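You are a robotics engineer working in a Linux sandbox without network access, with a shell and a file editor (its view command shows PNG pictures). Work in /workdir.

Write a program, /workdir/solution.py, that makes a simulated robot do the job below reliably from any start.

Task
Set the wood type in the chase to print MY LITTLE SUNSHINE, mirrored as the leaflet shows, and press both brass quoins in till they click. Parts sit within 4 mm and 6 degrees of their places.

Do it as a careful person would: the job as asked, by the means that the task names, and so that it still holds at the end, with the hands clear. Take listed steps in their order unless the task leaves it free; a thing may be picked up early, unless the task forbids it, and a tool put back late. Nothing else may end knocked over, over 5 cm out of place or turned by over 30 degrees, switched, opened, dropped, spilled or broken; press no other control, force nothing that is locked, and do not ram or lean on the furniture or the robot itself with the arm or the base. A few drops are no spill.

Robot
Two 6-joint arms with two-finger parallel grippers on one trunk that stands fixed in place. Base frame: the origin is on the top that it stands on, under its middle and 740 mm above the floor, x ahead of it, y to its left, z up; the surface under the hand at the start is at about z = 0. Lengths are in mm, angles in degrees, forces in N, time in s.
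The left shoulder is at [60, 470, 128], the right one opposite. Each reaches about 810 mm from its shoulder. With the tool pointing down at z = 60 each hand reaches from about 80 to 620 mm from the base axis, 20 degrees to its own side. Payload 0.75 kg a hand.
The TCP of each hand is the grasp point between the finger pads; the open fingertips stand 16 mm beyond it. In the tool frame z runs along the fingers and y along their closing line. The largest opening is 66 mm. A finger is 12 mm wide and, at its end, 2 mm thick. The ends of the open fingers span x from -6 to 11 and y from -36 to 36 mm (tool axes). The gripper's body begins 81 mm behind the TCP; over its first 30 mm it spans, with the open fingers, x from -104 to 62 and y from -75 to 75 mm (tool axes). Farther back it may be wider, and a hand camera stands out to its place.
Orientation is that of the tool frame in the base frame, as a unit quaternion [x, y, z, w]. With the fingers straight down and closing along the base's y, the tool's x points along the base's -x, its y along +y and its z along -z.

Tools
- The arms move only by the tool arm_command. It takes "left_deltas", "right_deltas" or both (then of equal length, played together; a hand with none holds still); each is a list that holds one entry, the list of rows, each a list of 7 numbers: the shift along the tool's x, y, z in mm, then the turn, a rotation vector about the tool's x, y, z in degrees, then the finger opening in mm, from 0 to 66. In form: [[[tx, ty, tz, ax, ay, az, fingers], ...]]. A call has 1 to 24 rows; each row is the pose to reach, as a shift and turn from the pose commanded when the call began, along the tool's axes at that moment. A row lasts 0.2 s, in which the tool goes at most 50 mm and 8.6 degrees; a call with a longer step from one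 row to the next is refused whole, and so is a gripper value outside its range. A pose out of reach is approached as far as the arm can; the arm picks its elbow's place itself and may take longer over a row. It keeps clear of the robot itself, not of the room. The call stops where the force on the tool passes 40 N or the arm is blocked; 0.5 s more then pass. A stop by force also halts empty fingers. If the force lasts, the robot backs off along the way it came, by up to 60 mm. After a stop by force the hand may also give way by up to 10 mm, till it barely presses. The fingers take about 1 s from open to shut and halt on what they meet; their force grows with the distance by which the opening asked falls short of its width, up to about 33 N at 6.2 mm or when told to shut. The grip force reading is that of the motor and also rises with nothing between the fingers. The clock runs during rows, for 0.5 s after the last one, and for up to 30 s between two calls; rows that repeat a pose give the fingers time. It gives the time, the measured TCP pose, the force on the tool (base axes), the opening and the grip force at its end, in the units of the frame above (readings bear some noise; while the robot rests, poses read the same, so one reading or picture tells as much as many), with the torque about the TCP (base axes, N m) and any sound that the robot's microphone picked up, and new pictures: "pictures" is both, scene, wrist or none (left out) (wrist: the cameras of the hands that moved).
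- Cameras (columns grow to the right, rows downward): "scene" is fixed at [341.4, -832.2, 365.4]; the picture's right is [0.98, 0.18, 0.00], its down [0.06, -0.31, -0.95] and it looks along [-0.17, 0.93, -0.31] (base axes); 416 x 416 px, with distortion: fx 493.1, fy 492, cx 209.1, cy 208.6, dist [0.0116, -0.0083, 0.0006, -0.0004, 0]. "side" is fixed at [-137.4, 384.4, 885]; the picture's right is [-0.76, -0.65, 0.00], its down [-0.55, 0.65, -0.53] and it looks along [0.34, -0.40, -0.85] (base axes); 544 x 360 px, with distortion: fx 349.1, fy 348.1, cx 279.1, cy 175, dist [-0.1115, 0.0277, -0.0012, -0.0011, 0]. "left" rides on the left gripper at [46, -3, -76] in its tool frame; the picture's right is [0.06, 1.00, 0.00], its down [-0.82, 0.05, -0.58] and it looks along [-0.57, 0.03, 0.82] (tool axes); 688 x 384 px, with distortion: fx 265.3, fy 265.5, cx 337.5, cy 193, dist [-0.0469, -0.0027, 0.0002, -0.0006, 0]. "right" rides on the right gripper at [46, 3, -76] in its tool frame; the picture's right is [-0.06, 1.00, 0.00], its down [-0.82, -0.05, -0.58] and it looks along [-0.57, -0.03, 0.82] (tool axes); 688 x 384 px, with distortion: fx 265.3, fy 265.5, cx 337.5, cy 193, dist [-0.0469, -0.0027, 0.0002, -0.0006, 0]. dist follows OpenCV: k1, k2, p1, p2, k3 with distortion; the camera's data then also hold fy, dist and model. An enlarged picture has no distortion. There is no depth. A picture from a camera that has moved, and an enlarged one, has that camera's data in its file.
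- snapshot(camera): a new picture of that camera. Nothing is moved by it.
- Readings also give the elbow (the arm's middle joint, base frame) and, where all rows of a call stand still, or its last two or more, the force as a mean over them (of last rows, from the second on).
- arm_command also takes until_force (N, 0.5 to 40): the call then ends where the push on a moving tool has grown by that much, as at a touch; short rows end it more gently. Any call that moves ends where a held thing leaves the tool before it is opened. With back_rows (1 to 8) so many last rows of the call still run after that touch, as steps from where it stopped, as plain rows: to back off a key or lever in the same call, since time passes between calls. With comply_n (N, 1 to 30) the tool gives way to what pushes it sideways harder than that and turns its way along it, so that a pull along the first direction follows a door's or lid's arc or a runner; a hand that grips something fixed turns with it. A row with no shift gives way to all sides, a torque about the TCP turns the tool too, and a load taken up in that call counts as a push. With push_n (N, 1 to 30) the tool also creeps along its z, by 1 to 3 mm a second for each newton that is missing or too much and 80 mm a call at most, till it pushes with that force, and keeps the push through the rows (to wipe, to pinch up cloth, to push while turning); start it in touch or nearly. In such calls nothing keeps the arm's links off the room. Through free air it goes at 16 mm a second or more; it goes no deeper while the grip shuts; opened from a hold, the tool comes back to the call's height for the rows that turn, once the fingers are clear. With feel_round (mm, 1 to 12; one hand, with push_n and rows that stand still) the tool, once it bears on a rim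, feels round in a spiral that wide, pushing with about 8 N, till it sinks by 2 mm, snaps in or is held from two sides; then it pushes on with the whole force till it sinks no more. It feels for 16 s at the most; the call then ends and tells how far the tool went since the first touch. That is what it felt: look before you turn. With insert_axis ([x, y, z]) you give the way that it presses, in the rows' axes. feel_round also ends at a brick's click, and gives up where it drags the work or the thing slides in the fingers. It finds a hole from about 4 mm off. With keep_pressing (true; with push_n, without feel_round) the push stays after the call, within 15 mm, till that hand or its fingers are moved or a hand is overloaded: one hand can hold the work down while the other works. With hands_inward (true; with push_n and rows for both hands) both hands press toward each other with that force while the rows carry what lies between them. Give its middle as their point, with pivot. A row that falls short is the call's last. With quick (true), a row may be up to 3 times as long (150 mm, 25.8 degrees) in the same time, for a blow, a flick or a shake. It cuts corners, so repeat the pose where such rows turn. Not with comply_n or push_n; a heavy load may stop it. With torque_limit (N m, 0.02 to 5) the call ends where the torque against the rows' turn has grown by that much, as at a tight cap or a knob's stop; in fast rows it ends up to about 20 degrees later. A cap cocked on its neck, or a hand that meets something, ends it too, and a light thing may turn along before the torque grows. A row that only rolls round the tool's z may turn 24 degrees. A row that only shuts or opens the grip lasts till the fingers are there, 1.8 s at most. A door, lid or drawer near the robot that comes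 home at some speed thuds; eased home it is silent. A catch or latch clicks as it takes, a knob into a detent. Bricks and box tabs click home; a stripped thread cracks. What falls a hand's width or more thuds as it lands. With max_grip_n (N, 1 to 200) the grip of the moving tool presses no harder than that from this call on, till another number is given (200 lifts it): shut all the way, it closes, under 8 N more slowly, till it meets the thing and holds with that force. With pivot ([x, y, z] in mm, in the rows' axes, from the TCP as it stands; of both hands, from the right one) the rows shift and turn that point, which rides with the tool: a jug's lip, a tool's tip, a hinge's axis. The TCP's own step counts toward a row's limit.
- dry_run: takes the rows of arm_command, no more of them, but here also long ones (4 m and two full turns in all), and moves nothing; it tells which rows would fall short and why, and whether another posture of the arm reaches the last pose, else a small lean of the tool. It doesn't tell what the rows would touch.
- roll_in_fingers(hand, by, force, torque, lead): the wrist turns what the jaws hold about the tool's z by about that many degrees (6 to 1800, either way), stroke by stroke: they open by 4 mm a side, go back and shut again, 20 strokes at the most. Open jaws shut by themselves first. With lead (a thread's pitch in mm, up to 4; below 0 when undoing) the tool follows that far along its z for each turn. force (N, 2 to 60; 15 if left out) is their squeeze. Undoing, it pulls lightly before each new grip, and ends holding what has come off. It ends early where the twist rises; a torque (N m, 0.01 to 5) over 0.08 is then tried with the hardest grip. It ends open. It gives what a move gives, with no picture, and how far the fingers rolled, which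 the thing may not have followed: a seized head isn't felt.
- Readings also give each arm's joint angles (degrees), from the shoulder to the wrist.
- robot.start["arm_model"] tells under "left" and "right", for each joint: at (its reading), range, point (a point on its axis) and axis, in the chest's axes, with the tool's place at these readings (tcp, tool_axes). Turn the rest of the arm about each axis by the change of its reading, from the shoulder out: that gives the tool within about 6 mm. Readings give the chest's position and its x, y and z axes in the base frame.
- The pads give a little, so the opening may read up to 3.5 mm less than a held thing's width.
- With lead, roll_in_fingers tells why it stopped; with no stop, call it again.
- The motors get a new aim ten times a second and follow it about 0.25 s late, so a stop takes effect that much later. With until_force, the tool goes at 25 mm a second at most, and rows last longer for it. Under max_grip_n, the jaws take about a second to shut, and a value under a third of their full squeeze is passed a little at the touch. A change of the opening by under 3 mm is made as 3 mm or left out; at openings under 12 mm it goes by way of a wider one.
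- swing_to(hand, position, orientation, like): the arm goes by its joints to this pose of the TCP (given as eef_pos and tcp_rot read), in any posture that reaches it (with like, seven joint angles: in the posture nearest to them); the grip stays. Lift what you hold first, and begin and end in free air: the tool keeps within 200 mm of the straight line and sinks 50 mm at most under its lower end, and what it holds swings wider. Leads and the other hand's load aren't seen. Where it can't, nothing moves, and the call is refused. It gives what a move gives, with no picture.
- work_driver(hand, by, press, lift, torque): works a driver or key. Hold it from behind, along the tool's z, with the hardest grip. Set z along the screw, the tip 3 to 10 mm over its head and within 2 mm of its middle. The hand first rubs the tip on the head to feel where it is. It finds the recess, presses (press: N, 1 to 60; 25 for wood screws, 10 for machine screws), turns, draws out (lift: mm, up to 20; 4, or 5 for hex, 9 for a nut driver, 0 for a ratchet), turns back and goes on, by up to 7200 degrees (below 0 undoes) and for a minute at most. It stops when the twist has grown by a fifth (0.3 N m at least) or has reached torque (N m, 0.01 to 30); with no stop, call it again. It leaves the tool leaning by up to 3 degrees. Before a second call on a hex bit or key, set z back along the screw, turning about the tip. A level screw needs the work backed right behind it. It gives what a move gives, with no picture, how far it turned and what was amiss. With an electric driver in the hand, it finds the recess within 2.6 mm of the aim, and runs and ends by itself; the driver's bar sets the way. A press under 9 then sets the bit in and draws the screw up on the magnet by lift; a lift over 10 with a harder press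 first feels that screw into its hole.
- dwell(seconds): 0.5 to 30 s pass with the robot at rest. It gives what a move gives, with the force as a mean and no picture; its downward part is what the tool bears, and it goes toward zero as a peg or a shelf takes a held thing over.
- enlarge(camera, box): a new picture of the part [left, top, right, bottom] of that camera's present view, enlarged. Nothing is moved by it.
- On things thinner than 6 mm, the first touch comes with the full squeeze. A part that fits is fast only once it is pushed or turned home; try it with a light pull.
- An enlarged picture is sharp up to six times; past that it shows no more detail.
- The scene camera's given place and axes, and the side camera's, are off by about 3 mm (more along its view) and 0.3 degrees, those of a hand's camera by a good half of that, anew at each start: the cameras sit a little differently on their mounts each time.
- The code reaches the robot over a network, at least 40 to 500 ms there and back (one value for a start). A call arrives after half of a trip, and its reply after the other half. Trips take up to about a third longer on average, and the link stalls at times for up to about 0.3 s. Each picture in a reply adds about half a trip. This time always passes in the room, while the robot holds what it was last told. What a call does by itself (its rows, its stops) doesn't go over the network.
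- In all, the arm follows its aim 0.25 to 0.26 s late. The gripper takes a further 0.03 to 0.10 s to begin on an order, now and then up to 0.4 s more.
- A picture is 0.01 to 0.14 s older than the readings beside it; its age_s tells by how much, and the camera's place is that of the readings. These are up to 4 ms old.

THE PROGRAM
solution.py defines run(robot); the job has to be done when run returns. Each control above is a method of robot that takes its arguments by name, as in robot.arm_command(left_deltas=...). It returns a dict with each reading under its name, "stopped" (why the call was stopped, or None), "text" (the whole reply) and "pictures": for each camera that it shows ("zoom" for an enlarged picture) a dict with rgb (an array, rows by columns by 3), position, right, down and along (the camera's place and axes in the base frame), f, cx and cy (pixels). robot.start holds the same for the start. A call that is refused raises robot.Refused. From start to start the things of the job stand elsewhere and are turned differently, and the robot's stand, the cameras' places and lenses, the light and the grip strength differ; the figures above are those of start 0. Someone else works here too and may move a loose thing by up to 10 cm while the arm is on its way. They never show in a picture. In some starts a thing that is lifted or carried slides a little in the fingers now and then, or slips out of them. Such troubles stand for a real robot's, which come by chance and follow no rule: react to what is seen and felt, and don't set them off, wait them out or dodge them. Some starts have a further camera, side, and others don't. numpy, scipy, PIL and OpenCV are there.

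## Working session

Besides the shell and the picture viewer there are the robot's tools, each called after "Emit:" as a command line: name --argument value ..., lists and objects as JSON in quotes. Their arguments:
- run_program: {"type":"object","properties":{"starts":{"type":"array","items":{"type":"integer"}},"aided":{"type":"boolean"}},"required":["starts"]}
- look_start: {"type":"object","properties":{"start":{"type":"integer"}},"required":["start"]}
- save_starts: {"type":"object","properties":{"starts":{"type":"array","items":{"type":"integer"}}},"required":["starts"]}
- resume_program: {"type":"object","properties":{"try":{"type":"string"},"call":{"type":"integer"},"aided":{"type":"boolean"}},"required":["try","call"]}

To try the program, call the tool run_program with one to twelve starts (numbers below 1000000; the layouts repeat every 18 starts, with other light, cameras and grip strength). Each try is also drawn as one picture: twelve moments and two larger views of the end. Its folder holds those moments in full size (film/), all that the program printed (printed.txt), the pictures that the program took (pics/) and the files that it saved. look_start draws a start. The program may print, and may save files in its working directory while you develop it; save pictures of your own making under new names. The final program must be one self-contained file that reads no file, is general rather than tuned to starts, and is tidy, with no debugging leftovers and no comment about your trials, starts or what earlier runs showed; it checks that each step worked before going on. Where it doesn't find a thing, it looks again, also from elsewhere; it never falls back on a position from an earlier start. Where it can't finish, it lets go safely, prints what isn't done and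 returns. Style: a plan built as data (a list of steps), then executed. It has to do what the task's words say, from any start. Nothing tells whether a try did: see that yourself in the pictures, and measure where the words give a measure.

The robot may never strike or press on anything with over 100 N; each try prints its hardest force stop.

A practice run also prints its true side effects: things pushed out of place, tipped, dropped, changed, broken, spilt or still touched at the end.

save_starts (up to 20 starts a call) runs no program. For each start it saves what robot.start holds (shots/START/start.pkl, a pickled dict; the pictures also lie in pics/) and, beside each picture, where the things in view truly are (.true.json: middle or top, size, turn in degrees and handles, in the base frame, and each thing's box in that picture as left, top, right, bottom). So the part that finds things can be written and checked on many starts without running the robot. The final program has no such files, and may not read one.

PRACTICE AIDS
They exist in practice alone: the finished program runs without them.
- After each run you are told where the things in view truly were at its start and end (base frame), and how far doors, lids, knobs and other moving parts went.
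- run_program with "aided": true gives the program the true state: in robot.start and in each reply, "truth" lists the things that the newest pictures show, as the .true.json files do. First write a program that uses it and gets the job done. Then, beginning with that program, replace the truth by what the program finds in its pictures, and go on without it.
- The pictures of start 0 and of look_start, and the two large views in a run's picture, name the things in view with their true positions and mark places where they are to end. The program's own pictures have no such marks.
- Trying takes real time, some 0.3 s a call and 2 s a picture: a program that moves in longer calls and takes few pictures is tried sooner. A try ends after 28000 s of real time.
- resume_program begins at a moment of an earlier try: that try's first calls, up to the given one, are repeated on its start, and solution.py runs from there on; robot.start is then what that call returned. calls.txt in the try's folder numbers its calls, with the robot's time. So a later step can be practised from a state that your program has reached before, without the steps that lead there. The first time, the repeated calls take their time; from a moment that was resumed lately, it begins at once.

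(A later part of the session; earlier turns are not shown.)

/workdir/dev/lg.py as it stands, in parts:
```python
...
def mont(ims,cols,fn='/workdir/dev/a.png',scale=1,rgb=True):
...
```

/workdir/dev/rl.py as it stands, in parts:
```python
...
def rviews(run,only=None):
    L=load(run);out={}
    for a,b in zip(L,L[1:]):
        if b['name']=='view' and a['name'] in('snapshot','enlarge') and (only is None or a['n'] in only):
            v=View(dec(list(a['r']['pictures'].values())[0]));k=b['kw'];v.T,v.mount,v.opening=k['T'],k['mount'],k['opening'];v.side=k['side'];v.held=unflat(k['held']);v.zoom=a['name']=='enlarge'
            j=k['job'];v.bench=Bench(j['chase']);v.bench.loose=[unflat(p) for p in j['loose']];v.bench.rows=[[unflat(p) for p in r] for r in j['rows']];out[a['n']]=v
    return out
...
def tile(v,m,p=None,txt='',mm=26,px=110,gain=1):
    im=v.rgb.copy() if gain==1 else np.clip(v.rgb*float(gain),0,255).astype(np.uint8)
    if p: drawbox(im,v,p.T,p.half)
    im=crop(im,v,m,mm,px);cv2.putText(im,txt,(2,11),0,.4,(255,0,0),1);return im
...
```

```bash
cd /workdir; cat src/h_job.py; cat dev/mk.py dev/wrap.py dev/ed.py dev/rl.py dev/lg.py
```

```text
# ======================================================================================
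# The job
# ======================================================================================

ROWS = [["M", "Y", "blank", "L", "I", "T", "T", "L", "E"], ["S", "U", "N", "S", "H", "I", "N", "E", "heart"]]
IN_ROW = rot(Z * -90)           # a set part's axes in the chase: the top of its letter points away
GRIP_FORCE = 22
GRIP_HEIGHT = 12.5              # of the fingers' ends above the foot of a part that stands

# One handling of a part: the tool's pose in the part's frame, the opening, and where it goes.
Move = namedtuple("Move", "arm grasp opening site")


def grasps(part, leans):
    """Tool poses in a part's frame: across a level axis, leaning about it by these angles."""
    up = upward(part.T)
    standing = up[2] > 0.5
    tip = up * max(0, (GRIP_HEIGHT if standing else 9) - abs(up) @ part.half)
    for lean in leans:
        for across in (Y, -Y, X, -X, Z, -Z):
            if across @ up == 0:
                # On a narrow block the fingers keep off the side that goes against its neighbour.
                aside = -X * max(0, 8.5 - part.half[0]) * (standing and across[1] != 0)
                along = -rot(across * lean) @ up
                R = np.column_stack([np.cross(across, along), across, along])
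                yield pose(tip + aside - R @ FINGERTIP, R)


def width_held(part, grasp):
    return 2 * abs(grasp[:3, 1]) @ part_box(part)[1]


def hover(T):
    """The pose from which the hand looks at what it is to take at T."""
    return shifted(T @ pose(-Z * 38), Z * 22)


def resting(part, up, site, yaw):
    """The pose of a part that rests at a site with its axis up on top."""
    turn = next(turn for turn in CUBE_TURNS if turn[2] @ up > 0.5)
    middle, half = part_box(part._replace(T=pose()))
    return pose(site + Z * (abs(up) @ half), rot(Z * yaw) @ turn) @ inv(middle)


class Job(Robot):
    """Sets the type and locks it."""

    def __init__(self, robot):
        super().__init__(robot)
        self.random = np.random.default_rng(0)

    # ---------------------------------------------------------------- stock

    def missing(self):
        """The names of the parts that are needed and not known."""
        needed = Counter(sum(ROWS, ["quoin"] * len(ROWS)))
        return needed - Counter(part.kind.name for part in self.bench.parts if part.kind)

    def take_stock(self):
        self.survey(lambda: False)
        self.identify_all()

    def identify_all(self):
        for box in sorted((part for part in self.bench.loose if part.kind is None), key=lambda box: box.T[1, 3]):
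            if self.missing():
                self.identify(box)

    def find(self, name, near):
        """A loose part of that name: one that stands if there is one, else the nearest."""
        for _ in range(3):
            parts = [part for part in self.bench.loose if part.kind is KINDS[name]]
            if parts:
                return min(parts, key=lambda part: np.linalg.norm(part.T[:3, 3] - near) - 500 * part.T[2, 2])
            self.survey(lambda: any(part.kind is KINDS[name] for part in self.bench.loose))
            self.identify_all()
        raise Unfinished(f"no {name} was found")

    # ---------------------------------------------------------------- choosing moves

    def holds(self, part, leans):
        """The ways in which an arm can take a part, each with its cost."""
        for grasp in grasps(part, leans):
            T, width = part.T @ grasp, width_held(part, grasp)
            for spare in (12, 6):
                if all(self.bench.room(at, width + spare, part) > 0 for at in (T, shifted(T, Z * 18))):
                    for arm in self.arms:
                        q = arm.reach(T) if arm.sign * T[1, 3] > -140 else None
                        if q is not None and self.fits(arm, hover(T)) is not None:
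                            yield self.effort(arm, q) + (12 - spare) / 2 + strain(q), q, Move(arm, grasp, width + spare, None)
                    break

    def direct_move(self, part, slot):
        """The best way to take a standing part straight to its slot, or None."""
        options = []
        if part.T[2, 2] > 0.97:
            for cost, q, move in self.holds(part, [0]):
                if abs(move.grasp[1, 1]) > 0.5:
                    there = [move.arm.reach(shifted(slot @ move.grasp, Z * height)) for height in (0, 42)]
                    if all(joints is not None for joints in there):
                        options.append((cost + abs(there[0] - q).max() / 40 + 2 * strain(there[1]), move))
        return min(options, key=lambda option: option[0], default=(0, None))[1]

    def interim_move(self, part, slot, holds, ups, goes_on):
        """A move to a free site, with one of these axes up, after which goes_on holds for the part."""
        holds = sorted(holds, key=lambda hold: hold[0])
        loose = self.bench.loose
        self.bench.forget(part)
        try:
            for site in itertools.islice(self.bench.sites(part, (part.T[:3, 3] + slot[:3, 3]) / 2), 14):
                options = []
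                for (cost, q, move), up, yaw in itertools.product(holds, ups, range(0, 360, 30)):
                    if up @ move.grasp[:3, 2] < -0.6 and abs(up @ move.grasp[:3, 1]) < 0.1:
                        T = resting(part, up, site, yaw)
                        there = self.fits(move.arm, T @ move.grasp, move.opening, room=1)
                        if there is not None and move.arm.sign * site[1] > -140:
                            options.append((cost + abs(there - q).max() / 40 + strain(there), move._replace(site=T)))
                for _, move in sorted(options, key=lambda option: option[0])[:8]:
                    if move.arm.reach(shifted(move.site @ move.grasp, Z * 45)) is not None and goes_on(part._replace(T=move.site)):
                        return move
        finally:
            self.bench.loose = loose
        return None

    def next_move(self, part, slot):
        """The move that brings a part nearer to its slot: straight there, stood up first, or made room for."""
        up = upward(part.T)

        def can_set(part):
            return self.direct_move(part, slot) is not None

        def tipping(part):
            return [hold for hold in self.holds(part, (40, -40, 50, -50)) if hold[2].grasp[2, 2] < 0]

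        if up[2] > 0.5:
            return (self.direct_move(part, slot)
                    or self.interim_move(part, slot, self.holds(part, [0]), [Z], can_set)
                    or self.interim_move(part, slot, self.holds(part, (-30, -15, 15, 30)), [Z], lambda _: True)
                    or self.interim_move(part, slot, self.holds(part, [0]), [Z], lambda _: True))
        if up[2] < -0.5:
            return (self.interim_move(part, slot, self.holds(part, (40, -40, 50, -50)), [X, -X, Y, -Y], lambda _: True)
                    or self.interim_move(part, slot, self.holds(part, (0, -20, 20)), [up], lambda _: True))
        return (self.interim_move(part, slot, tipping(part), [Z], can_set)
                or self.interim_move(part, slot, tipping(part), [Z], lambda _: True)
                or self.interim_move(part, slot, self.holds(part, (0, -20, 20)), [up], tipping))

    # ---------------------------------------------------------------- handling

    def pick(self, part, move):
        """Looks at a part once more, takes it and lifts it. False if it wasn't as expected."""
        arm = move.arm
        self.travel(arm, hover(part.T @ move.grasp), WIDE_OPEN)
        seen, _ = self.observe(arm, part.T[:3, 3], part)
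        if seen is None:
            return False
        half_turn = seen._replace(T=seen.T @ pose(R=rot(Z * 180)))
        if seen.kind is part.kind and part.kind.symmetric and seen.T[:3, 0] @ part.T[:3, 0] < 0:
            self.bench.forget(seen)
            self.bench.loose.append(seen := half_turn)
        change = np.linalg.norm(unscrew(inv(part.T) @ seen.T).reshape(2, 3), axis=1)
        T = levelled(seen.T) @ move.grasp
        if seen.kind is not part.kind or (change > (7, 12)).any():
            return False
        arm.glide(shifted(T, Z * 18), grip=move.opening)
        arm.settle(shifted(T, Z * 18), 1.5, 2)
        arm.glide(T, step=8)
        arm.settle(T, 1.0, 3)
        arm.relax()
        held = inv(arm.T) @ levelled(seen.T)
        arm.send([arm.aim] * 2, 0, max_grip_n=GRIP_FORCE)
        if not -4.5 < arm.opening - width_held(part, move.grasp) < 1.5:
            self.let_go(arm, move.opening)
            return False
        self.bench.forget(seen)
        arm.held = seen._replace(T=pose(held[:3, 3] * (1, 0, 1), move.grasp[:3, :3].T))
        arm.glide(shifted(T, Z * 8), self.raised(arm, T), step=12, rest=0)
        return True

    def let_go(self, arm, opening):
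        """Opens the fingers and rises clear."""
        arm.relax(opening)
        arm.held = None
        arm.glide(shifted(arm.T, Z * 14), shifted(arm.T, Z * 55), step=14)

    def measure_held(self, arm):
        """Finds how the part really sits in the fingers."""
        held = arm.held
        view = arm.zoom(carry(arm.T, held.T[:3, 3]), 56)
        view.T = view.mount
        middle, across = held.T[:3, 3], abs(held.T[1, :3]) > 0.7
        boxes = [(rot(Y * turn) @ held.T[:3, :3], held.half, middle[2] + depth)
                 for turn in range(-30, 31, 3) for depth in (-4, 0, 4, 8)]
        spread = np.r_[np.where(across, 2, 3), np.where(across, 5, 0.8)]
        fits = [fit_part(view, T, held.half, spread, held.kind) for _, T, _ in search_boxes(view, middle, 8, boxes, 3)]
        fits.append(fit_part(view, held.T, held.half, spread, held.kind))
        best = max(filter(None, fits), key=lambda fit: fit.share + fit.match, default=None)
        if best and best.share + best.match > 0.6:
            arm.held = best
        return best

    def put_down(self, move):
        """Carries the held part to its site, sets it down and looks how it came to rest."""
        arm = move.arm
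        self.travel(arm, self.raised(arm, move.site @ move.grasp))
        self.measure_held(arm)
        part, T = arm.held._replace(T=move.site), move.site @ inv(arm.held.T)
        if self.fits(arm, T, move.opening, room=-2) is None:
            T = move.site @ move.grasp
            T = shifted(T, Z * (MAT_TOP - carry(T @ arm.held.T, CORNERS * part.half)[:, 2].min()))
        arm.glide(shifted(T, Z * 4), step=12)
        arm.settle(shifted(T, Z * 4), 1.5, 2)
        arm.glide(shifted(T, -Z), step=3)
        arm.relax(move.opening)
        arm.held = None
        self.bench.loose.append(part)
        arm.glide(shifted(T, Z * 18), hover(T), step=14)
        self.observe(arm, move.site[:3, 3], part)

    def slot(self, row, kind):
        """The next free place of a row, against the last part that is set; in the chase's frame."""
        start = -CHASE_INNER_HALF[1]
        if self.bench.rows[row]:
            last = self.bench.rows[row][-1]
            start = carry(inv(self.bench.chase), last.T[:3, 3])[1] + last.half[0]
        return pose((CHANNELS[row][0], start + kind.half[0], SEAT + kind.half[2]), IN_ROW)

    def see_chase(self, arm):
        """The chase's pose as this hand sees it from where it is."""
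        view, chase = arm.snapshot(), self.bench.chase
        view.blockers = self.bench.blockers(chase[:3, 3], 200)
        if arm.held:
            view.blockers.append(part_box(arm.held._replace(T=view.tool @ arm.held.T)))
        seen = fit_chase(view, chase, (4, 2.5, 1.5, 1.2), (2, 2, 1, 0.3, 0.3, 0.5))
        return seen.T if seen and seen.share > 0.5 and seen.count > 60 else chase

    def insert(self, move, row):
        """Sets the held part into its row. It goes in on a lean, low edge first, and is swept to that wall."""
        arm, kind = move.arm, move.arm.held.kind
        slot = self.slot(row, kind)
        gap = min(3.5, (CHANNELS[row][1] - slot[1, 3] - kind.half[0]) / 2)
        foot = slot[:3, 3] - Z * kind.half[2]
        self.travel(arm, self.raised(arm, self.bench.chase @ shifted(slot, Y * gap) @ move.grasp))
        for side in (1, -1, 1):
            self.measure_held(arm)
            chase = self.see_chase(arm)

            def tool(x, y, z, lean=0):
                return chase @ pose(foot + (side * x, y, z), rot(Y * side * lean)) @ pose(-foot) @ slot @ inv(arm.held.T)

            def depth():
                return carry(inv(chase) @ arm.T @ arm.held.T, -Z * kind.half[2])[2] - SEAT

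            arm.glide(tool(-2.5, gap, 27, 6))
            arm.settle(tool(-2.5, gap, 27, 6), (1.5, 1.0, 2), 3)
            arm.glide(tool(-2.5, gap, 12, 6), step=6)
            arm.settle(tool(-2.5, gap, 12, 6), (1.0, 0.7, 1.2), 3)
            arm.glide(tool(-2.5, gap, 5, 6), tool(3, gap, 4, 6), tool(1.5, gap, -1.5, 2), tool(0, gap, -2), step=2.5)
            if depth() < 2.5 or kind.name == "quoin":
                break
            arm.glide(tool(0, gap, 34), step=10)
        if kind.name != "quoin":
            arm.glide(tool(0, -2, -0.5), step=2)
        part = arm.held._replace(T=self.bench.chase @ inv(chase) @ arm.T @ arm.held.T)
        self.let_go(arm, move.opening)
        self.check_set(arm, row, part)

    def check_set(self, arm, row, part):
        """Looks whether a part that was let go sits in its row; else it is a loose one again."""
        bench = self.bench
        slot = self.slot(row, part.kind)
        bench.rows[row].append(part._replace(T=bench.chase @ slot))
        chase = self.see_chase(arm)
        bench.rows[row].pop()
        view = arm.zoom(carry(chase, slot[:3, 3]))
        view.T = bench.chase @ inv(chase) @ view.T
        seen = self.see_in_row(view, part.kind, bench.chase @ slot)
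        if seen:
            bench.rows[row].append(seen)
        else:
            self.observe(arm, part.T[:3, 3])

    def see_in_row(self, view, kind, T):
        """The part as the view shows it, if it sits at the pose T in its channel."""
        bench = self.bench
        view.blockers = [box for box in bench.blockers(T[:3, 3], 70) if np.linalg.norm(box[0][:3, 3] - T[:3, 3]) > 8]
        view.blockers.append(bench.chase_box())
        fits = [fit_part(view, T @ pose(X * shift), kind.half, (2, 1, 2, 1.5, 1.5, 2), kind) for shift in (0, -2, 2)]
        best = max(filter(None, fits), key=lambda fit: fit.share + fit.match, default=None)
        if best and (best.match > 0.75 or best.share > 0.7) and (abs(unscrew(inv(T) @ best.T)) < (3.5, 2, 3, 5, 5, 5)).all():
            return best
        return None

    def set_part(self, row, name):
        """Brings a part into the next place of a row, by as many moves as that takes."""
        count = len(self.bench.rows[row])
        for _ in range(14):
            slot = self.bench.chase @ self.slot(row, KINDS[name])
            part = self.find(name, slot[:3, 3])
            move = self.next_move(part, slot)
            if move is None:
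                raise Unfinished(f"no hand can take the {name}")
            try:
                if self.pick(part, move):
                    self.insert(move, row) if move.site is None else self.put_down(move)
            except Stopped as stop:
                print(f"A move with the {name} stopped: {stop}")
                raise Unfinished("stopped")
            if len(self.bench.rows[row]) > count:
                return
        raise Unfinished(f"the {name} didn't go into its place")


def strain(q):
    """A cost for postures with the elbow nearly straight."""
    return max(0, 50 - q[2]) / 10


def levelled(T):
    """A pose that is all but level, made level."""
    up = T[:3, :3] @ upward(T)
    return pose(T[:3, 3], turn_onto(up, Z) @ T[:3, :3]) if angle(up, Z) < 7 else T


def build_plan():
    """The job as a list of steps: what each is called, what does it, and with what."""
    plan = [("find the chase and gauge the arms", Job.calibrate, ()), ("find the parts", Job.take_stock, ())]
    for row, names in enumerate(ROWS):
        plan += [(f"set {name} in row {row + 1}", Job.set_part, (row, name)) for name in names]
    for row in range(len(ROWS)):
        plan.append((f"set the quoin of row {row + 1}", Job.set_part, (row, "quoin")))
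    plan.append(("take the hands clear", Job.park, ()))
    return plan


def run(robot):
    job, plan = Job(robot), build_plan()
    for number, (title, action, arguments) in enumerate(plan):
        try:
            action(job, *arguments)
        except Unfinished as trouble:
            print(f"Not done ({trouble}): " + "; ".join(step[0] for step in plan[number:]))
            return
    print("All steps are done.")
import glob,sys,pickle
src=''.join(open(f).read() for f in sorted(glob.glob('/workdir/src/*.py')))
open('/workdir/dev/sol.py','w').write(src)
a=sys.argv[1:]
if a and a[0]=='final': open('/workdir/solution.py','w').write(src)
elif a:
    extra=''
    for x in a[1:]:
        if x.startswith('resume='):
            run,step=x[7:].split(':');d=glob.glob('/workdir/runs/%s*'%run)[0]
            st=pickle.load(open(d+'/st%02d.pkl'%int(step),'rb'));st['start']=pickle.load(open(d+'/start.pkl','rb'))
            extra+='RESUME=(%r,%s)\n'%(pickle.dumps(st),step);print('resume',d,'call',st['n']-1)
        elif x.endswith('.py'): extra+=open(x).read()
        else: extra+=x+'\n'
    open('/workdir/solution.py','w').write(src+open('/workdir/dev/wrap.py').read()+extra)


# ---- development wrapper ----
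import pickle, time, traceback, os, sys
np.set_printoptions(suppress=True,precision=1,linewidth=220)
class Rec:
    def __init__(s,robot,n=0): s.r=robot; s.start=robot.start; s.Refused=robot.Refused; s.n=n; s.t=0; s.f=open('log.pkl','wb'); s.put('start',{},robot.start)
    def put(s,name,kw,r):
        d={k:v for k,v in r.items() if k not in('truth',)}; d['pictures']={c:{**{k:v for k,v in p.items() if k!='rgb'},'png':cv2.imencode('.jpg',p['rgb'][:,:,::-1],[cv2.IMWRITE_JPEG_QUALITY,97,cv2.IMWRITE_JPEG_SAMPLING_FACTOR,cv2.IMWRITE_JPEG_SAMPLING_FACTOR_444])[1]} for c,p in (r.get('pictures') or {}).items()}
        s.t=r.get('t',s.t)
        pickle.dump(dict(n=s.n,name=name,kw=kw,tag='',r=d,wall=time.time()),s.f); s.f.flush(); s.n+=1
    def note(s,name,**kw): pickle.dump(dict(n=s.n-1,name=name,kw=kw,tag='',r={'pictures':{}},wall=time.time()),s.f); s.f.flush()
    def __getattr__(s,name):
        def f(**kw):
            r=getattr(s.r,name)(**kw); s.put(name,kw,r)
            if r.get('stopped'): say('STOP',r['stopped'])
            extra=[k for k in r if 'sound' in k or 'heard' in k]
            if extra: say('SOUND',[(k,r[k]) for k in extra])
            return r
        return f
REC=None;DEPTH=[0];TRACE=None
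def say(*a):
    if REC: print('%4d %6.1f'%(REC.n-1,REC.t),' '*DEPTH[0],*a,file=TRACE,flush=True)
def sh(x):
    if isinstance(x,Part): return '<%s %s tilt%.0f yaw%.0f h%s s%.2f m%.2f>'%(x.kind and x.kind.name,x.T[:3,3],angle(x.T[:3,2],Z),np.degrees(np.arctan2(x.T[1,1],x.T[0,1])),'' if x.kind else x.half*2,x.share,x.match)
    if isinstance(x,Move): return '<%s ax%s z%s o%.0f site%s>'%(x.arm.side,x.grasp[:3,1],x.grasp[:3,2],x.opening,None if x.site is None else x.site[:3,3])
    if isinstance(x,Arm): return x.side
    if isinstance(x,Kind): return x.name
    if isinstance(x,View): return 'V'
    if isinstance(x,Sighting): return '<S %s s%.2f n%d>'%(unscrew(x.T),x.share,x.count)
    if isinstance(x,np.ndarray) and x.shape==(4,4): return 'T%s'%x[:3,3]
    if isinstance(x,tuple): return '('+' '.join(map(sh,x))+')'
    if callable(x): return 'f'
    return str(x)
def flat(p): return None if p is None else (p.kind and p.kind.name,p.T,p.half,p.share,p.match)
def trace(cls,name,enter=False,post=None):
    f=getattr(cls,name)
    def g(self,*a,**k):
        if enter: say(name,*map(sh,a))
        DEPTH[0]+=1;t0=time.process_time()
        try: r=f(self,*a,**k)
        finally: DEPTH[0]-=1
        if not enter or r is not None: say(name,*([] if enter else map(sh,a)),'->',sh(r),post(self,r,*a) if post else '','cpu%.1f'%(time.process_time()-t0) if time.process_time()-t0>1 else '')
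        return r
    setattr(cls,name,g)
def state(job):
    return dict(arms=[{k:v for k,v in vars(a).items() if k not in('robot','chain','lens','held','reply')}|dict(held=flat(a.held)) for a in job.arms],chase=job.bench.chase,loose=[flat(p) for p in job.bench.loose],rows=[[flat(p) for p in r] for r in job.bench.rows],working=job.working and job.working.side)
def unflat(p): return None if p is None else Part(p[0] and KINDS[p[0]],*p[1:])
def restore(job,st):
    for a,d in zip(job.arms,st['arms']): vars(a).update(d);a.held=unflat(d['held'])
    job.bench.chase=st['chase'];job.bench.loose=[unflat(p) for p in st['loose']];job.bench.rows=[[unflat(p) for p in r] for r in st['rows']];job.working=next((a for a in job.arms if a.side==st['working']),None)
def hook():
    for n in ('set_part','pick','put_down','insert','identify','survey','scan','check_set','lock','lost','let_go','check_rows'):
        if hasattr(Job,n): trace(Job,n,True)
    for n in ('observe','next_move','see_in_row','find_chase'): trace(Job,n)
    trace(Job,'see_chase',post=lambda s,r,*a:'d%s'%unscrew(inv(s.bench.chase)@r))
    trace(Job,'measure_held',post=lambda s,r,a:'' if r is None else 'rot%s'%rotvec(r.T[:3,:3]@max(CUBE_TURNS,key=lambda t:np.trace(t.T@r.T[:3,:3])).T))
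    trace(Arm,'settle',post=lambda s,r,T,*a:'off%s'%(carry(s.T,FINGERTIP)-carry(T,FINGERTIP)))
    trace(Arm,'glide',post=lambda s,r,*a:'off%s F%s w%.1f'%(carry(s.T,FINGERTIP)-carry(a[-1],FINGERTIP),np.array(s.reply[s.side+'_ft_force']),s.opening))
    trace(Gauge,'solve',post=lambda s,r:'\n%s\n%s\n%s'%(unscrew(s.chase),*[a.errors for a in s.arms]))
    f=Arm._view
    def v(self,p):
        r=f(self,p);REC.note('view',T=r.T,mount=r.mount,opening=r.opening,side=self.side,held=flat(self.held),job=state(JOB[0]));return r
    Arm._view=v
JOB=[None];_init=Job.__init__
_run=run;_plan=build_plan
def run(robot):
    global REC,TRACE,build_plan
    TRACE=open('trace.txt','w')
    first=0
    if RESUME:
        saved=pickle.loads(RESUME[0]);first=RESUME[1];start=saved['start']
        for p in start['pictures'].values(): p['rgb']=np.zeros((384,688,3),np.uint8)
    REC=Rec(robot,saved['n']-1 if RESUME else 0)
    if RESUME: REC.start=start
    keep={k:v for k,v in REC.start.items() if k!='truth'};keep['pictures']={c:{**p,'rgb':None} for c,p in keep['pictures'].items() if c in('left','right')}
    pickle.dump(keep,open('start.pkl','wb'))
    hook()
    def init(self,r):
        _init(self,r);JOB[0]=self
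        if RESUME: restore(self,saved['job'])
    Job.__init__=init
    def plan():
        out=[]
        for i,(t,a,args) in list(enumerate(EDIT(_plan())))[first:]:
            def step(job,*args,i=i,t=t,a=a):
                pickle.dump(dict(job=state(job),n=REC.n),open('st%02d.pkl'%i,'wb'));say('=== step',i,t,'wall %.0f'%(time.time()-T0));return a(job,*args)
            out.append((t,step,args))
        return out
    build_plan=plan
    try: _run(REC)
    except Exception: traceback.print_exc(file=TRACE);print(traceback.format_exc()[-900:])
    say('end wall %.0f'%(time.time()-T0))
    for p in JOB[0].bench.loose: say('loose',sh(p))
T0=time.time();RESUME=None;EDIT=lambda p:p
def rep(f,a,b,n=1):
    p='/workdir/src/'+f;s=open(p).read()
    assert s.count(a)>=1,('missing',f,a[:60])
    assert n!=1 or s.count(a)==1,('multi',f,a[:60])
    open(p,'w').write(s.replace(a,b))
def span(f,a,b,new):
    p='/workdir/src/'+f;s=open(p).read();assert s.count(a)==1,('count',s.count(a),a);i=s.index(a);j=s.index(b,i+1) if b else len(s)
    open(p,'w').write(s[:i]+new+s[j:])
from lg import *;from sol import *
import time
np.set_printoptions(suppress=True,precision=1,linewidth=200)
def unflat(p): return None if p is None else Part(p[0] and KINDS[p[0]],*p[1:])
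def rviews(run,only=None):
    L=load(run);out={}
    for a,b in zip(L,L[1:]):
        if b['name']=='view' and a['name'] in('snapshot','enlarge') and (only is None or a['n'] in only):
            v=View(dec(list(a['r']['pictures'].values())[0]));k=b['kw'];v.T,v.mount,v.opening=k['T'],k['mount'],k['opening'];v.side=k['side'];v.held=unflat(k['held']);v.zoom=a['name']=='enlarge'
            j=k['job'];v.bench=Bench(j['chase']);v.bench.loose=[unflat(p) for p in j['loose']];v.bench.rows=[[unflat(p) for p in r] for r in j['rows']];out[a['n']]=v
    return out
def drawbox(im,v,T,half,col=(0,255,0)):
    for al,f,s in zip(EDGE_ALONG,EDGE_FACES,facing(half,carry(inv(T),v.eye))):
        if s.max()>0:
            m=f.sum(0)*half;p=v.project(carry(T,[m-al*half,m+al*half]))
            cv2.line(im,*[tuple(int(x) for x in q*16) for q in p],col,1,cv2.LINE_AA,4)
def crop(im,v,m,mm=24,px=150):
    c=v.project(m);s=v.scale(m)*mm*2/px
    return cv2.warpAffine(im,np.array([[s,0,c[0]-s*px/2],[0,s,c[1]-s*px/2]]),(px,px),flags=cv2.INTER_AREA|cv2.WARP_INVERSE_MAP)
def tile(v,m,p=None,txt='',mm=26,px=110,gain=1):
    im=v.rgb.copy() if gain==1 else np.clip(v.rgb*float(gain),0,255).astype(np.uint8)
    if p: drawbox(im,v,p.T,p.half)
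    im=crop(im,v,m,mm,px);cv2.putText(im,txt,(2,11),0,.4,(255,0,0),1);return im
def sh(x): return 'None' if x is None else '<%s %s tilt%.0f h%s s%.2f m%.2f>'%(x.kind and x.kind.name,x.T[:3,3],angle(x.T[:3,:3]@upward(x.T),Z),'' if x.kind else x.half*2,x.share,x.match)
import re
def observations(run):
    d=glob.glob('/workdir/runs/%03d_*'%run)[0] if isinstance(run,int) else run
    for l in open(d+'/trace.txt'):
        m=re.match(r'\s*(\d+)\s+\S+\s+observe \w+ \[([^\]]*)\]()',l)
        if m: yield int(m[1]),np.array(m[2].split(),float),int(m[3] or 9),l
import pickle, numpy as np, cv2, glob
np.set_printoptions(suppress=True,precision=2,linewidth=200)
def load(run):
    d=glob.glob(f'/workdir/runs/{int(run):03d}_*')[0] if not isinstance(run,str) or run.isdigit() else run
    out=[]
    with open(d+'/log.pkl','rb') as f:
        while True:
            try: out.append(pickle.load(f))
            except (EOFError,pickle.UnpicklingError): break
    return out
def dec(p):
    q={k:v for k,v in p.items() if k!='png'}; q['rgb']=cv2.imdecode(p['png'],1)[:,:,::-1].copy(); return q
def pics(L,tag=None):
    return [(e,c,dec(p)) for e in L if tag is None or e['tag']==tag for c,p in e['r']['pictures'].items()]
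def mont(ims,cols,fn='/workdir/dev/a.png',scale=1,rgb=True):
    ims=[np.ascontiguousarray(i if i.ndim==3 else np.dstack([i]*3)) for i in ims]
    H=max(i.shape[0] for i in ims);W=max(i.shape[1] for i in ims)
    ims=[cv2.copyMakeBorder(i,0,H-i.shape[0],0,W-i.shape[1],0) for i in ims]
    while len(ims)%cols: ims.append(ims[0]*0)
    M=np.vstack([np.hstack(ims[i:i+cols]) for i in range(0,len(ims),cols)])
    if scale!=1: M=cv2.resize(M,None,fx=scale,fy=scale,interpolation=cv2.INTER_AREA if scale<1 else cv2.INTER_CUBIC)
    cv2.imwrite(fn,M[:,:,::-1] if rgb else M)
```

View /workdir/start0/pics/000_side.png

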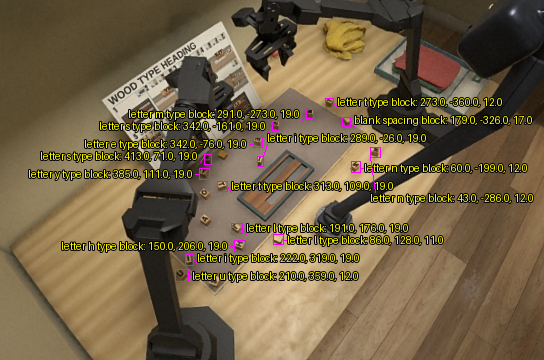

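```bash
cd /workdir/dev; cat q3.py; python mk.py dev 'EDIT=lambda p:p[:6]+p[-1:]'; ls ../runs ../shots | head -40
```

```text
from rl import *
V=rviews(9);ims=[]
class A:
    held=None
    def snapshot(s): return s.v
class J(Robot):
    def __init__(s): pass
    def observe(s,arm,p,known=None,reach=10):
        d=np.linalg.norm(TR[:,:2]-p[:2],axis=1);i=d.argmin();out.append('%.0f'%d[i] if d[i]<25 else 'X%s'%p[:2].round())
        if d[i]>14: return None,None
        part=Part(KINDS['N'],pose(TR[i]),KINDS['N'].half,1,1);s.bench.loose.append(part);return part,None
TR=np.array([[380,-354,10],[458,69,19],[282,-251,17],[175,160,19],[233,358,12],[370,-230,19],[439,132,19],[240,278,19],[431,-92,19],[390,-23,19],[287,356,8],[116,-58,12],[407,-185,19],[388,308,19],[341,-45,19],[298,-333,19],[207,-260,19],[193,309,19],[377,162,19],[374,273,19],[317,215,19],[330,108,15],[366,-172,15]],float)
for fresh in (1,0):
  j=J();j.bench=Bench(V[54].bench.chase)
  for n,v in V.items():
    if n>52 and not v.zoom:
        if fresh: j.bench.loose=[]
        a=A();a.v=v;out=[];t=time.time();j.scan(a);print(n,' '.join(out),'%.1fs'%(time.time()-t))
print(len(j.bench.loose))
../runs:
002_start1
003_start7
004_start7
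005_start10
005_start4
005_start7
006_start10
006_start7
007_start7
008_start7
009_start7

../shots:
0
1
10
11
12
13
14
15
16
17
2
3
4
5
6
7
8
9
```

Emit:
run_program --starts '[3]'

```text
start 3: the program ran to its end; ended at 845 s after 444 calls; force stops 0; side effects: none; picture: runs/010_start3/film.png
truly, at the start (base frame, mm): letter m type block middle [88.0, -210.0, 12.0], turned 146.0 degrees; letter y type block middle [360.0, -122.0, 19.0], turned -10.0 degrees; blank spacing block middle [389.0, -412.0, 10.0], turned 139.0 degrees; letter l type block middle [181.0, 273.0, 19.0], turned 92.0 degrees; letter i type block middle [362.0, 308.0, 19.0], turned -131.0 degrees; letter t type block middle [357.0, -262.0, 19.0], turned 50.0 degrees; letter t type block middle [343.0, 73.0, 19.0], turned -174.0 degrees; letter l type block middle [169.0, 311.0, 19.0], turned 146.0 degrees; letter e type block middle [360.0, 6.0, 19.0], turned -8.0 degrees; letter s type block middle [331.0, -65.0, 19.0], turned -171.0 degrees; letter u type block middle [263.0, 294.0, 19.0], turned 83.0 degrees; letter n type block middle [239.0, -140.0, 19.0], turned 61.0 degrees; letter s type block middle [441.0, -75.0, 19.0], turned -17.0 degrees; letter h type block middle [214.0, 338.0, 19.0], turned -71.0 degrees; letter i type block middle [460.0, 113.0, 19.0], turned 15.0 degrees; letter n type block middle [131.0, -153.0, 12.0], turned -55.0 degrees
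truly, at the end (base frame, mm): letter m type block middle [88.0, -210.0, 12.0], turned 146.0 degrees; letter y type block middle [360.0, -122.0, 19.0], turned -10.0 degrees; blank spacing block middle [389.0, -412.0, 10.0], turned 139.0 degrees; letter l type block middle [181.0, 273.0, 19.0], turned 92.0 degrees; letter i type block middle [362.0, 308.0, 19.0], turned -131.0 degrees; letter t type block middle [357.0, -262.0, 19.0], turned 50.0 degrees; letter t type block middle [343.0, 73.0, 19.0], turned -174.0 degrees; letter l type block middle [169.0, 311.0, 19.0], turned 146.0 degrees; letter e type block middle [360.0, 6.0, 19.0], turned -8.0 degrees; letter s type block middle [331.0, -65.0, 19.0], turned -171.0 degrees; letter u type block middle [263.0, 294.0, 19.0], turned 83.0 degrees; letter n type block middle [239.0, -140.0, 19.0], turned 61.0 degrees; letter s type block middle [441.0, -75.0, 19.0], turned -17.0 degrees; letter h type block middle [214.0, 338.0, 19.0], turned -71.0 degrees; letter i type block middle [460.0, 113.0, 19.0], turned 15.0 degrees; letter n type block middle [131.0, -153.0, 12.0], turned -55.0 degrees
i,t,'wall %.0f'%(time.time()-T0));return a(job,*args)
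                                                                                                                                ~^^^^^^^^^^^
  File "solution.py", line 1733, in g
    try: r=f(self,*a,**k)
           ~^^^^^^^^^^^^^
  File "solution.py", line 1647, in set_part
    part = self.find(name, slot[:3, 3])
  File "solution.py", line 1424, in find
    self.survey(lambda: any(part.kind is KINDS[name] for part in self.bench.loose))
    ~~~~~~~~~~~^^^^^^^^^^^^^^^^^^^^^^^^^^^^^^^^^^^^^^^^^^^^^^^^^^^^^^^^^^^^^^^^^^^^
  File "solution.py", line 1733, in g
    try: r=f(self,*a,**k)
           ~^^^^^^^^^^^^^
  File "solution.py", line 1306, in survey
    self.travel(arm, T, WIDE_OPEN)
    ~~~~~~~~~~~^^^^^^^^^^^^^^^^^^^
  File "solution.py", line 1163, in travel
    raise Stopped("no way with room")
<run_path>.Stopped: no way with room
```

```bash
cd /workdir; cut -c1-200 runs/010_start3/trace.txt | grep -v glide | head -150
```

```text
   0    0.0  === step 0 find the chase and gauge the arms wall 0
   5    6.7  find_chase -> T[254.8  12.3  17. ]  
  50  111.8  solve -> [0.8 0.4 0.8 0.3 0.4 1.3 0.7 0.7 1.  0.2 0.7 6.8 4.6 0.6 1.6 2.4 0.9 1.4 0.9 1.5] 
[239.5   2.6  17.    0.    0.    0.1]
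[-0.4 -0.   0.4  2.   2.   0.5  0.6  0.4 -0.3 -0.2  0.3  0.2  0.  -0.1 -0.2  0.  -0.  -0. ]
[ 1.1  0.6  0.1 -4.   2.7 -3.2  2.  -1.6 -1.6 -0.3 -0.1 -0.1 -0.   0.1 -0.2 -0.   0.   0. ] 
 121  265.7  solve -> [ 0.9  0.3  0.7  0.3  0.5  1.5  0.6  0.7  1.1  0.3  0.5  7.   5.9  0.5  0.7  3.4  1.   1.6  0.9  1.1  0.5  0.5  1.6 24.9  1.1  1.8  0.5  1.1  0.9  0.6  1.   5.5  0.6  1.1  0.9  0
  0.6  0.5  0.9  1.   0.5  0.4  0.6  0.3  0.5] 
[238.8   3.1  17.    0.    0.    0.1]
[-0.3 -0.   0.4  2.   2.   0.5  0.3  0.2 -0.6 -0.2  0.4  0.3  0.   0.3 -0.4  0.  -0.   0. ]
[ 1.2  0.5  0.1 -4.   2.8 -3.2  1.8 -0.4 -2.6 -0.2 -0.  -0.  -0.  -0.3 -1.2 -0.   0.1 -0. ] cpu1.2
 121  265.7  === step 1 find the parts wall 238
 121  265.7  survey f
 122  271.2   scan right
 124  271.2    observe right [439.  49.  15.] -> (<None [436.8  48.4  13.7] tilt2 yaw97 h[20.5 22.2 16. ] s0.95 m0.00> V)  
 125  271.2    observe right [350.5  10.   15. ] -> (<E [347.7   9.6  17.8] tilt0 yaw82 h s0.87 m0.98> V)  
 126  271.2    observe right [ 226. -140.   15.] -> (<N [ 228.2 -134.4   19.6] tilt1 yaw-29 h s0.99 m0.97> V)  
 127  271.2    observe right [397.  34.  15.] -> (<None [387.3  32.1  14. ] tilt0 yaw-144 h[19.9 22.  16.4] s0.84 m0.00> V)  cpu1.5
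 128  271.2    observe right [ 125.5 -149.    15. ] -> (<N [ 121.6 -147.5   12. ] tilt1 yaw-144 h s0.79 m0.96> V)  
 129  271.2    observe right [452.5 -32.   15. ] -> (None V)  
 130  278.5   scan right
 132  278.5    observe right [  71.5 -207.5   15. ] -> (<None [  78.4 -207.5    9.8] tilt2 yaw-123 h[19.4 22.2 22.9] s0.89 m0.00> V)  
 133  278.5    observe right [ 341.5 -255.5   15. ] -> (<T [ 346.4 -258.3   20.1] tilt0 yaw140 h s1.00 m0.98> V)  
 134  278.5    observe right [ 377.5 -396.5   15. ] -> (<None [ 379.1 -407.6   10.8] tilt1 yaw-131 h[14.2 22.1 20. ] s0.99 m0.00> V)  
 135  278.5    observe right [ 158.5 -282.5   15. ] -> (None V)  
 136  278.5    observe right [ 458.5 -285.5   15. ] -> (None V)  
 138  287.2   scan left
 140  287.2    observe left [302.5 220.   15. ] -> (<A [307.3 219.7  19.2] tilt1 yaw3 h s0.96 m0.98> V)  
 141  287.2    observe left [262.  299.5  15. ] -> (<U [251.  297.2  19. ] tilt0 yaw172 h s0.84 m0.98> V)  
 142  287.2    observe left [359.5 274.   15. ] -> (<R [365.8 274.   19.8] tilt0 yaw-4 h s0.90 m0.98> V)  
 143  287.2    observe left [346. 316.  15.] -> (<I [348.4 311.3  19.2] tilt0 yaw-41 h s0.98 m0.98> V)  
 144  287.2    observe left [209.5 347.5  15. ] -> (<H [202.7 340.5  18.5] tilt0 yaw-161 h s0.81 m0.99> V)  
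 145  287.2    observe left [173.5 323.5  15. ] -> (None V)  
 146  292.3   scan left
 148  292.3    observe left [166.  278.5  15. ] -> (<L [169.1 275.   19.1] tilt0 yaw-178 h s1.00 m0.98> V)  
 149  292.3    observe left [454. 130.  15.] -> (<I [443.7 118.5  19.7] tilt0 yaw105 h s0.85 m0.97> V)  
 150  292.3    observe left [337.  76.  15.] -> (<T [329.   78.7  19.5] tilt0 yaw-83 h s0.96 m0.99> V)  
 151  292.3    observe left [425.5  55.   15. ] -> (<None [435.8  50.5  14.9] tilt0 yaw97 h[20.1 21.9 16.2] s0.93 m0.00> V)  
 152  292.3    observe left [370.  164.5  15. ] -> (<O [364.8 164.4  19.9] tilt0 yaw2 h s0.87 m0.98> V)  
 153  292.3    observe left [164.5 328.   15. ] -> (<L [157.4 311.5  19.8] tilt1 yaw-124 h s0.85 m0.98> V)  
 154  292.3    observe left [389.5  37.   15. ] -> (<quoin [385.5  34.5  16. ] tilt90 yaw37 h s0.94 m0.91> V)  
 155  298.3   scan left
 157  298.3    observe left [322. 352.  15.] -> (<heart [321.1 359.2  12.8] tilt0 yaw68 h s0.97 m0.99> V)  
 158  298.3    observe left [320.5 -62.   15. ] -> (<S [319.2 -55.8  20.5] tilt0 yaw99 h s0.94 m0.97> V)  
 159  298.3    observe left [ 347.5 -101.    15. ] -> (None V)  
 160  298.3    observe left [ 352. -119.   15.] -> (<Y [ 348.2 -114.1   18.6] tilt0 yaw80 h s0.90 m0.99> V)  
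 162  307.3   scan right
 164  307.3    observe right [ 158.5 -297.5   15. ] -> (None V)  
 165  307.3    observe right [ 124. -305.   15.] -> (None V)  
 166  307.3    observe right [430.  -81.5  15. ] -> (<S [429.5 -75.7  20.1] tilt0 yaw73 h s0.83 m0.98> V)  
 167  307.3    observe right [434.5  28.   15. ] -> (<None [437.6  45.8  15. ] tilt0 yaw97 h[20.1 22.  16.3] s0.94 m0.00> V)  
 168  307.3    observe right [ 455.5 -323.    15. ] -> (None V)  
 169  307.3    observe right [  98.5 -216.5   15. ] -> (<None [  79.7 -208.1   10.6] tilt1 yaw-124 h[14.6 22.6 22.1] s0.89 m0.00> V)  cpu1.1
 170  314.5   scan right
 172  314.5    observe right [ 161.5 -315.5   15. ] -> (None V)  cpu1.1
 173  314.5    observe right [ 386.5 -399.5   15. ] -> (<None [ 379.8 -408.1   10.6] tilt2 yaw-132 h[13.8 21.5 22.1] s1.00 m0.00> V)  
 174  314.5    observe right [ 125.5 -306.5   15. ] -> (None V)  
 175  321.2   scan right
 177  321.2    observe right [  76. -212.   15.] -> (<M [  76.3 -210.2   15.4] tilt2 yaw-124 h s0.95 m0.83> V)  
 178  321.2    observe right [ 134.5 -305.    15. ] -> (<E [ 133.3 -302.7   18.3] tilt11 yaw32 h s0.63 m0.97> V)  
 179  321.2    observe right [ 152.5 -327.5   15. ] -> (None V)  
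 181  330.7   scan left
 183  330.7    observe left [454. 334.  15.] -> (None V)  
 184  335.8   scan left
 186  335.8    observe left [151.  242.5  15. ] -> (None V)  
 187  335.8    observe left [149.5 335.5  15. ] -> (None V)  
 189  346.5   scan left
 191  346.5    observe left [440.5  56.5  15. ] -> (<None [437.1  46.7  14.1] tilt2 yaw97 h[19.9 22.  16.5] s0.85 m0.00> V)  
 192  350.7   scan left
 194  350.7    observe left [457.  329.5  15. ] -> (None V)  
 195  355.2   scan left
 198  362.3   scan right
 200  362.3    observe right [ 385. -395.   15.] -> (<None [ 380.3 -406.3   10.5] tilt1 yaw-131 h[14.1 22.5 19.3] s1.00 m0.00> V)  
 201  362.3    observe right [ 457.  -321.5   15. ] -> (None V)  
 202  366.5   scan right
 204  366.5    observe right [ 163. -326.   15.] -> (None V)  
 205  366.5    observe right [ 451. -326.   15.] -> (None V)  
 206  372.6   scan right
 208  372.6    observe right [ 8.5 76.  15. ] -> (<None [ 6.1 68.4 12.4] tilt42 yaw177 h[22.4 22.4 14.1] s0.87 m0.00> V)  cpu1.3
 209  372.6    observe right [  61.  -345.5   15. ] -> (None V)  
 211  381.6   scan right
 213  381.6    observe right [  80.5 -347.    15. ] -> (None V)  
 217  398.8   scan left
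 219  398.8    observe left [ -0.5 -78.5  15. ] -> (None V)  
 220  402.7   scan left
 221  402.7  identify <None [ 380.3 -406.3   10.5] tilt1 yaw-131 h[14.1 22.5 19.3] s1.00 m0.00>
 225  415.4   observe right [ 380.3 -406.3   10.5] <None [ 380.3 -406.3   10.5] tilt1 yaw-131 h[14.1 22.5 19.3] s1.00 m0.00> -> (<None [ 376.6 -408.9   10.6] tilt1 yaw-131 h[14.  21.7 19.8] s0.96 m0.0
 227  420.7   observe right [ 376.6 -408.9   10.6] <None [ 376.6 -408.9   10.6] tilt1 yaw-131 h[14.  21.7 19.8] s0.96 m0.00> -> (<None [ 383.3 -408.2   10.8] tilt0 yaw-132 h[13.9 21.8 19.6] s0.98 m0.0
 227  420.7  identify -> <blank [ 383.3 -408.2   10.8] tilt0 yaw48 h s0.98 m0.00>  
 227  420.7  identify <None [437.1  46.7  14.1] tilt2 yaw97 h[19.9 22.  16.5] s0.85 m0.00>
 230  429.7   observe right [437.1  46.7  14.1] <None [437.1  46.7  14.1] tilt2 yaw97 h[19.9 22.  16.5] s0.85 m0.00> -> (<None [436.5  47.9  13.7] tilt1 yaw97 h[20.  21.8 16.1] s0.89 m0.00> V)  
 233  439.4   observe left [436.5  47.9  13.7] <None [436.5  47.9  13.7] tilt1 yaw97 h[20.  21.8 16.1] s0.89 m0.00> -> (<None [439.6  50.6  14.7] tilt2 yaw96 h[19.6 21.9 15.5] s0.90 m0.00> V)  
 233  439.4  identify -> <None [439.6  50.6  14.7] tilt2 yaw96 h[19.6 21.9 15.5] s0.90 m0.00>  
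 233  439.4  identify <None [ 6.1 68.4 12.4] tilt42 yaw177 h[22.4 22.4 14.1] s0.87 m0.00>
 235  443.7   observe left [ 6.1 68.4 12.4] <None [ 6.1 68.4 12.4] tilt42 yaw177 h[22.4 22.4 14.1] s0.87 m0.00> -> (None V)  
 235  443.7  === step 2 set M in row 1 wall 421
 235  443.7  set_part 0 M
 235  443.7   next_move <M [  76.3 -210.2   15.4] tilt2 yaw-124 h s0.95 m0.83> T[262.9 -87.4  19.6] -> <right ax[-0. -1. -0.] z[ 0.  0. -1.] o34 siteNone>  
 235  443.7   pick <M [  76.3 -210.2   15.4] tilt2 yaw-124 h s0.95 m0.83> <right ax[-0. -1. -0.] z[ 0.  0. -1.] o34 siteNone>
 239  456.7    observe right [  76.3 -210.2   15.4] <M [  76.3 -210.2   15.4] tilt2 yaw-124 h s0.95 m0.83> -> (<N [  75.9 -206.5   12.2] tilt0 yaw56 h s0.81 m0.85> V)  
 239  456.7   pick -> False  
 239  456.7   survey f
 240  460.8    scan right
 242  460.8     observe right [448.   35.5  15. ] -> (<None [437.5  47.9  13.6] tilt2 yaw-171 h[20.9 20.5 15.8] s0.96 m0.00> V)  
 243  464.2    scan right
 245  464.2     observe right [443.5  50.5  15. ] -> (<None [434.8  48.6  15.1] tilt2 yaw97 h[21.3 22.1 15.6] s0.97 m0.00> V)  
 246  468.6    scan right
 248  468.6     observe right [ 452.5 -323.    15. ] -> (None V)  
 250  474.1    scan left
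 252  474.1     observe left [446.5 328.   15. ] -> (None V)  
 253  477.1    scan left
 255  477.1     observe left [451.  332.5  15. ] -> (None V)  
 256  483.1    scan left
 259  493.0    scan right
 261  493.0     observe right [ 158.5 -327.5   15. ] -> (None V)  
 262  493.0     observe right [ 448.  -327.5   15. ] -> (None V)  
 263  498.2    scan right
 265  501.8    scan right
 267  501.8     observe right [ 164.5 -312.5   15. ] -> (None V)  
 268  508.0    scan right
 270  508.0     observe right [439.   38.5  15. ] -> (<None [437.8  47.   14.8] tilt0 yaw98 h[19.8 21.6 16.2] s0.90 m0.00> V)  
 271  508.0     observe right [ 457.  -318.5   15. ] -> (None V)  
 275  528.7    scan left
 277  531.0    scan left
 279  531.0     observe left [ 23.5 350.5  15. ] -> (None V)  
 280  535.1    scan left
 282  535.1     observe left [433.  67.  15.] -> (<None [435.9  68.1  19.3] tilt40 yaw-173 h[21.8 20.7 11.6] s0.85 m0.00> V)  
 285  546.3    scan right
 287  546.3     observe right [-24.5  76.   15. ] -> (<None [-21.5  76.8  10.9] tilt2 yaw90 h[18.1 23.1 20.9] s0.76 m0.00> V)  
 288  546.3     observe right [34. 73. 15.] -> (None V)  
 289  546.3     observe right [  26.5 -345.5   15. ] -> (None V)  
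 290  552.4    scan right
 292  552.4     observe right [ 455.5 -323.    15. ] -> (None V)  
 293  552.4     observe right [ 169.  -291.5   15. ] -> (None V)  
 294  556.6    scan right
 296  556.6     observe right [ 452.5 -326.    15. ] -> (None V)  
 297  556.6     observe right [ 163. -326.   15.] -> (None V)  
 299  564.1    scan left
 301  564.1     observe left [434.5  62.5  15. ] -> (<None [437.3  50.5  14.9] tilt1 yaw97 h[19.9 21.9 16. ] s0.89 m0.00> V)  
 302  568.9    scan left
 304  568.9     observe left [-15.5 -74.   15. ] -> (None V)  
 305  568.9     observe left [ 25.  347.5  15. ] -> (None V)  
 307  576.7    scan right
 309  576.7     observe right [ 457.  -327.5   15. ] -> (None V)  
 310  580.3    scan right
 312  580.3     observe right [ 161.5 -324.5   15. ] -> (None V)  
 314  586.1    scan left
 316  586.1     observe left [434.5  65.5  15. ] -> (<None [436.8  55.   16.8] tilt8 yaw98 h[20.  21.7 14.4] s0.93 m0.00> V)  
 317  586.1     observe left [455.5 334.   15. ] -> (None V)  
 317  586.1   identify <None [436.8  55.   16.8] tilt8 yaw98 h[20.  21.7 14.4] s0.93 m0.00>
```

```bash
cd /workdir/dev; cat > v1.py <<'E'
from rl import *
V=rviews(10,only=[239,177,132,169])
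ims=[]
for n in (239,177):
    v=V[n];p=np.array([76,-207,20.])
    ims.append(tile(v,p,None,str(n),mm=18,px=330))
mont(ims,2)
E
python v1.py; tail -30 ../runs/010_start3/trace.txt | cut -c1-170
```

```text
  File "solution.py", line 1306, in survey
    self.travel(arm, T, WIDE_OPEN)
    ~~~~~~~~~~~^^^^^^^^^^^^^^^^^^^
  File "solution.py", line 1163, in travel
    raise Stopped("no way with room")
<run_path>.Stopped: no way with room
 444  844.4  end wall 798
 444  844.4  loose <E [347.7   9.6  17.8] tilt0 yaw82 h s0.87 m0.98>
 444  844.4  loose <N [ 228.2 -134.4   19.6] tilt1 yaw-29 h s0.99 m0.97>
 444  844.4  loose <N [ 121.6 -147.5   12. ] tilt1 yaw-144 h s0.79 m0.96>
 444  844.4  loose <T [ 346.4 -258.3   20.1] tilt0 yaw140 h s1.00 m0.98>
 444  844.4  loose <A [307.3 219.7  19.2] tilt1 yaw3 h s0.96 m0.98>
 444  844.4  loose <U [251.  297.2  19. ] tilt0 yaw172 h s0.84 m0.98>
 444  844.4  loose <R [365.8 274.   19.8] tilt0 yaw-4 h s0.90 m0.98>
 444  844.4  loose <I [348.4 311.3  19.2] tilt0 yaw-41 h s0.98 m0.98>
 444  844.4  loose <H [202.7 340.5  18.5] tilt0 yaw-161 h s0.81 m0.99>
 444  844.4  loose <L [169.1 275.   19.1] tilt0 yaw-178 h s1.00 m0.98>
 444  844.4  loose <I [443.7 118.5  19.7] tilt0 yaw105 h s0.85 m0.97>
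 444  844.4  loose <T [329.   78.7  19.5] tilt0 yaw-83 h s0.96 m0.99>
 444  844.4  loose <O [364.8 164.4  19.9] tilt0 yaw2 h s0.87 m0.98>
 444  844.4  loose <quoin [385.5  34.5  16. ] tilt90 yaw37 h s0.94 m0.91>
 444  844.4  loose <heart [321.1 359.2  12.8] tilt0 yaw68 h s0.97 m0.99>
 444  844.4  loose <S [319.2 -55.8  20.5] tilt0 yaw99 h s0.94 m0.97>
 444  844.4  loose <Y [ 348.2 -114.1   18.6] tilt0 yaw80 h s0.90 m0.99>
 444  844.4  loose <S [429.5 -75.7  20.1] tilt0 yaw73 h s0.83 m0.98>
 444  844.4  loose <E [ 133.3 -302.7   18.3] tilt11 yaw32 h s0.63 m0.97>
 444  844.4  loose <blank [ 383.3 -408.2   10.8] tilt0 yaw48 h s0.98 m0.00>
 444  844.4  loose <N [  75.9 -206.5   12.2] tilt0 yaw56 h s0.81 m0.85>
 444  844.4  loose <L [161.6 314.2  12.9] tilt11 yaw-124 h s0.80 m0.95>
 444  844.4  loose <None [437.4  49.5  17.7] tilt2 yaw97 h[19.2 20.4 22.6] s0.94 m0.00>
```

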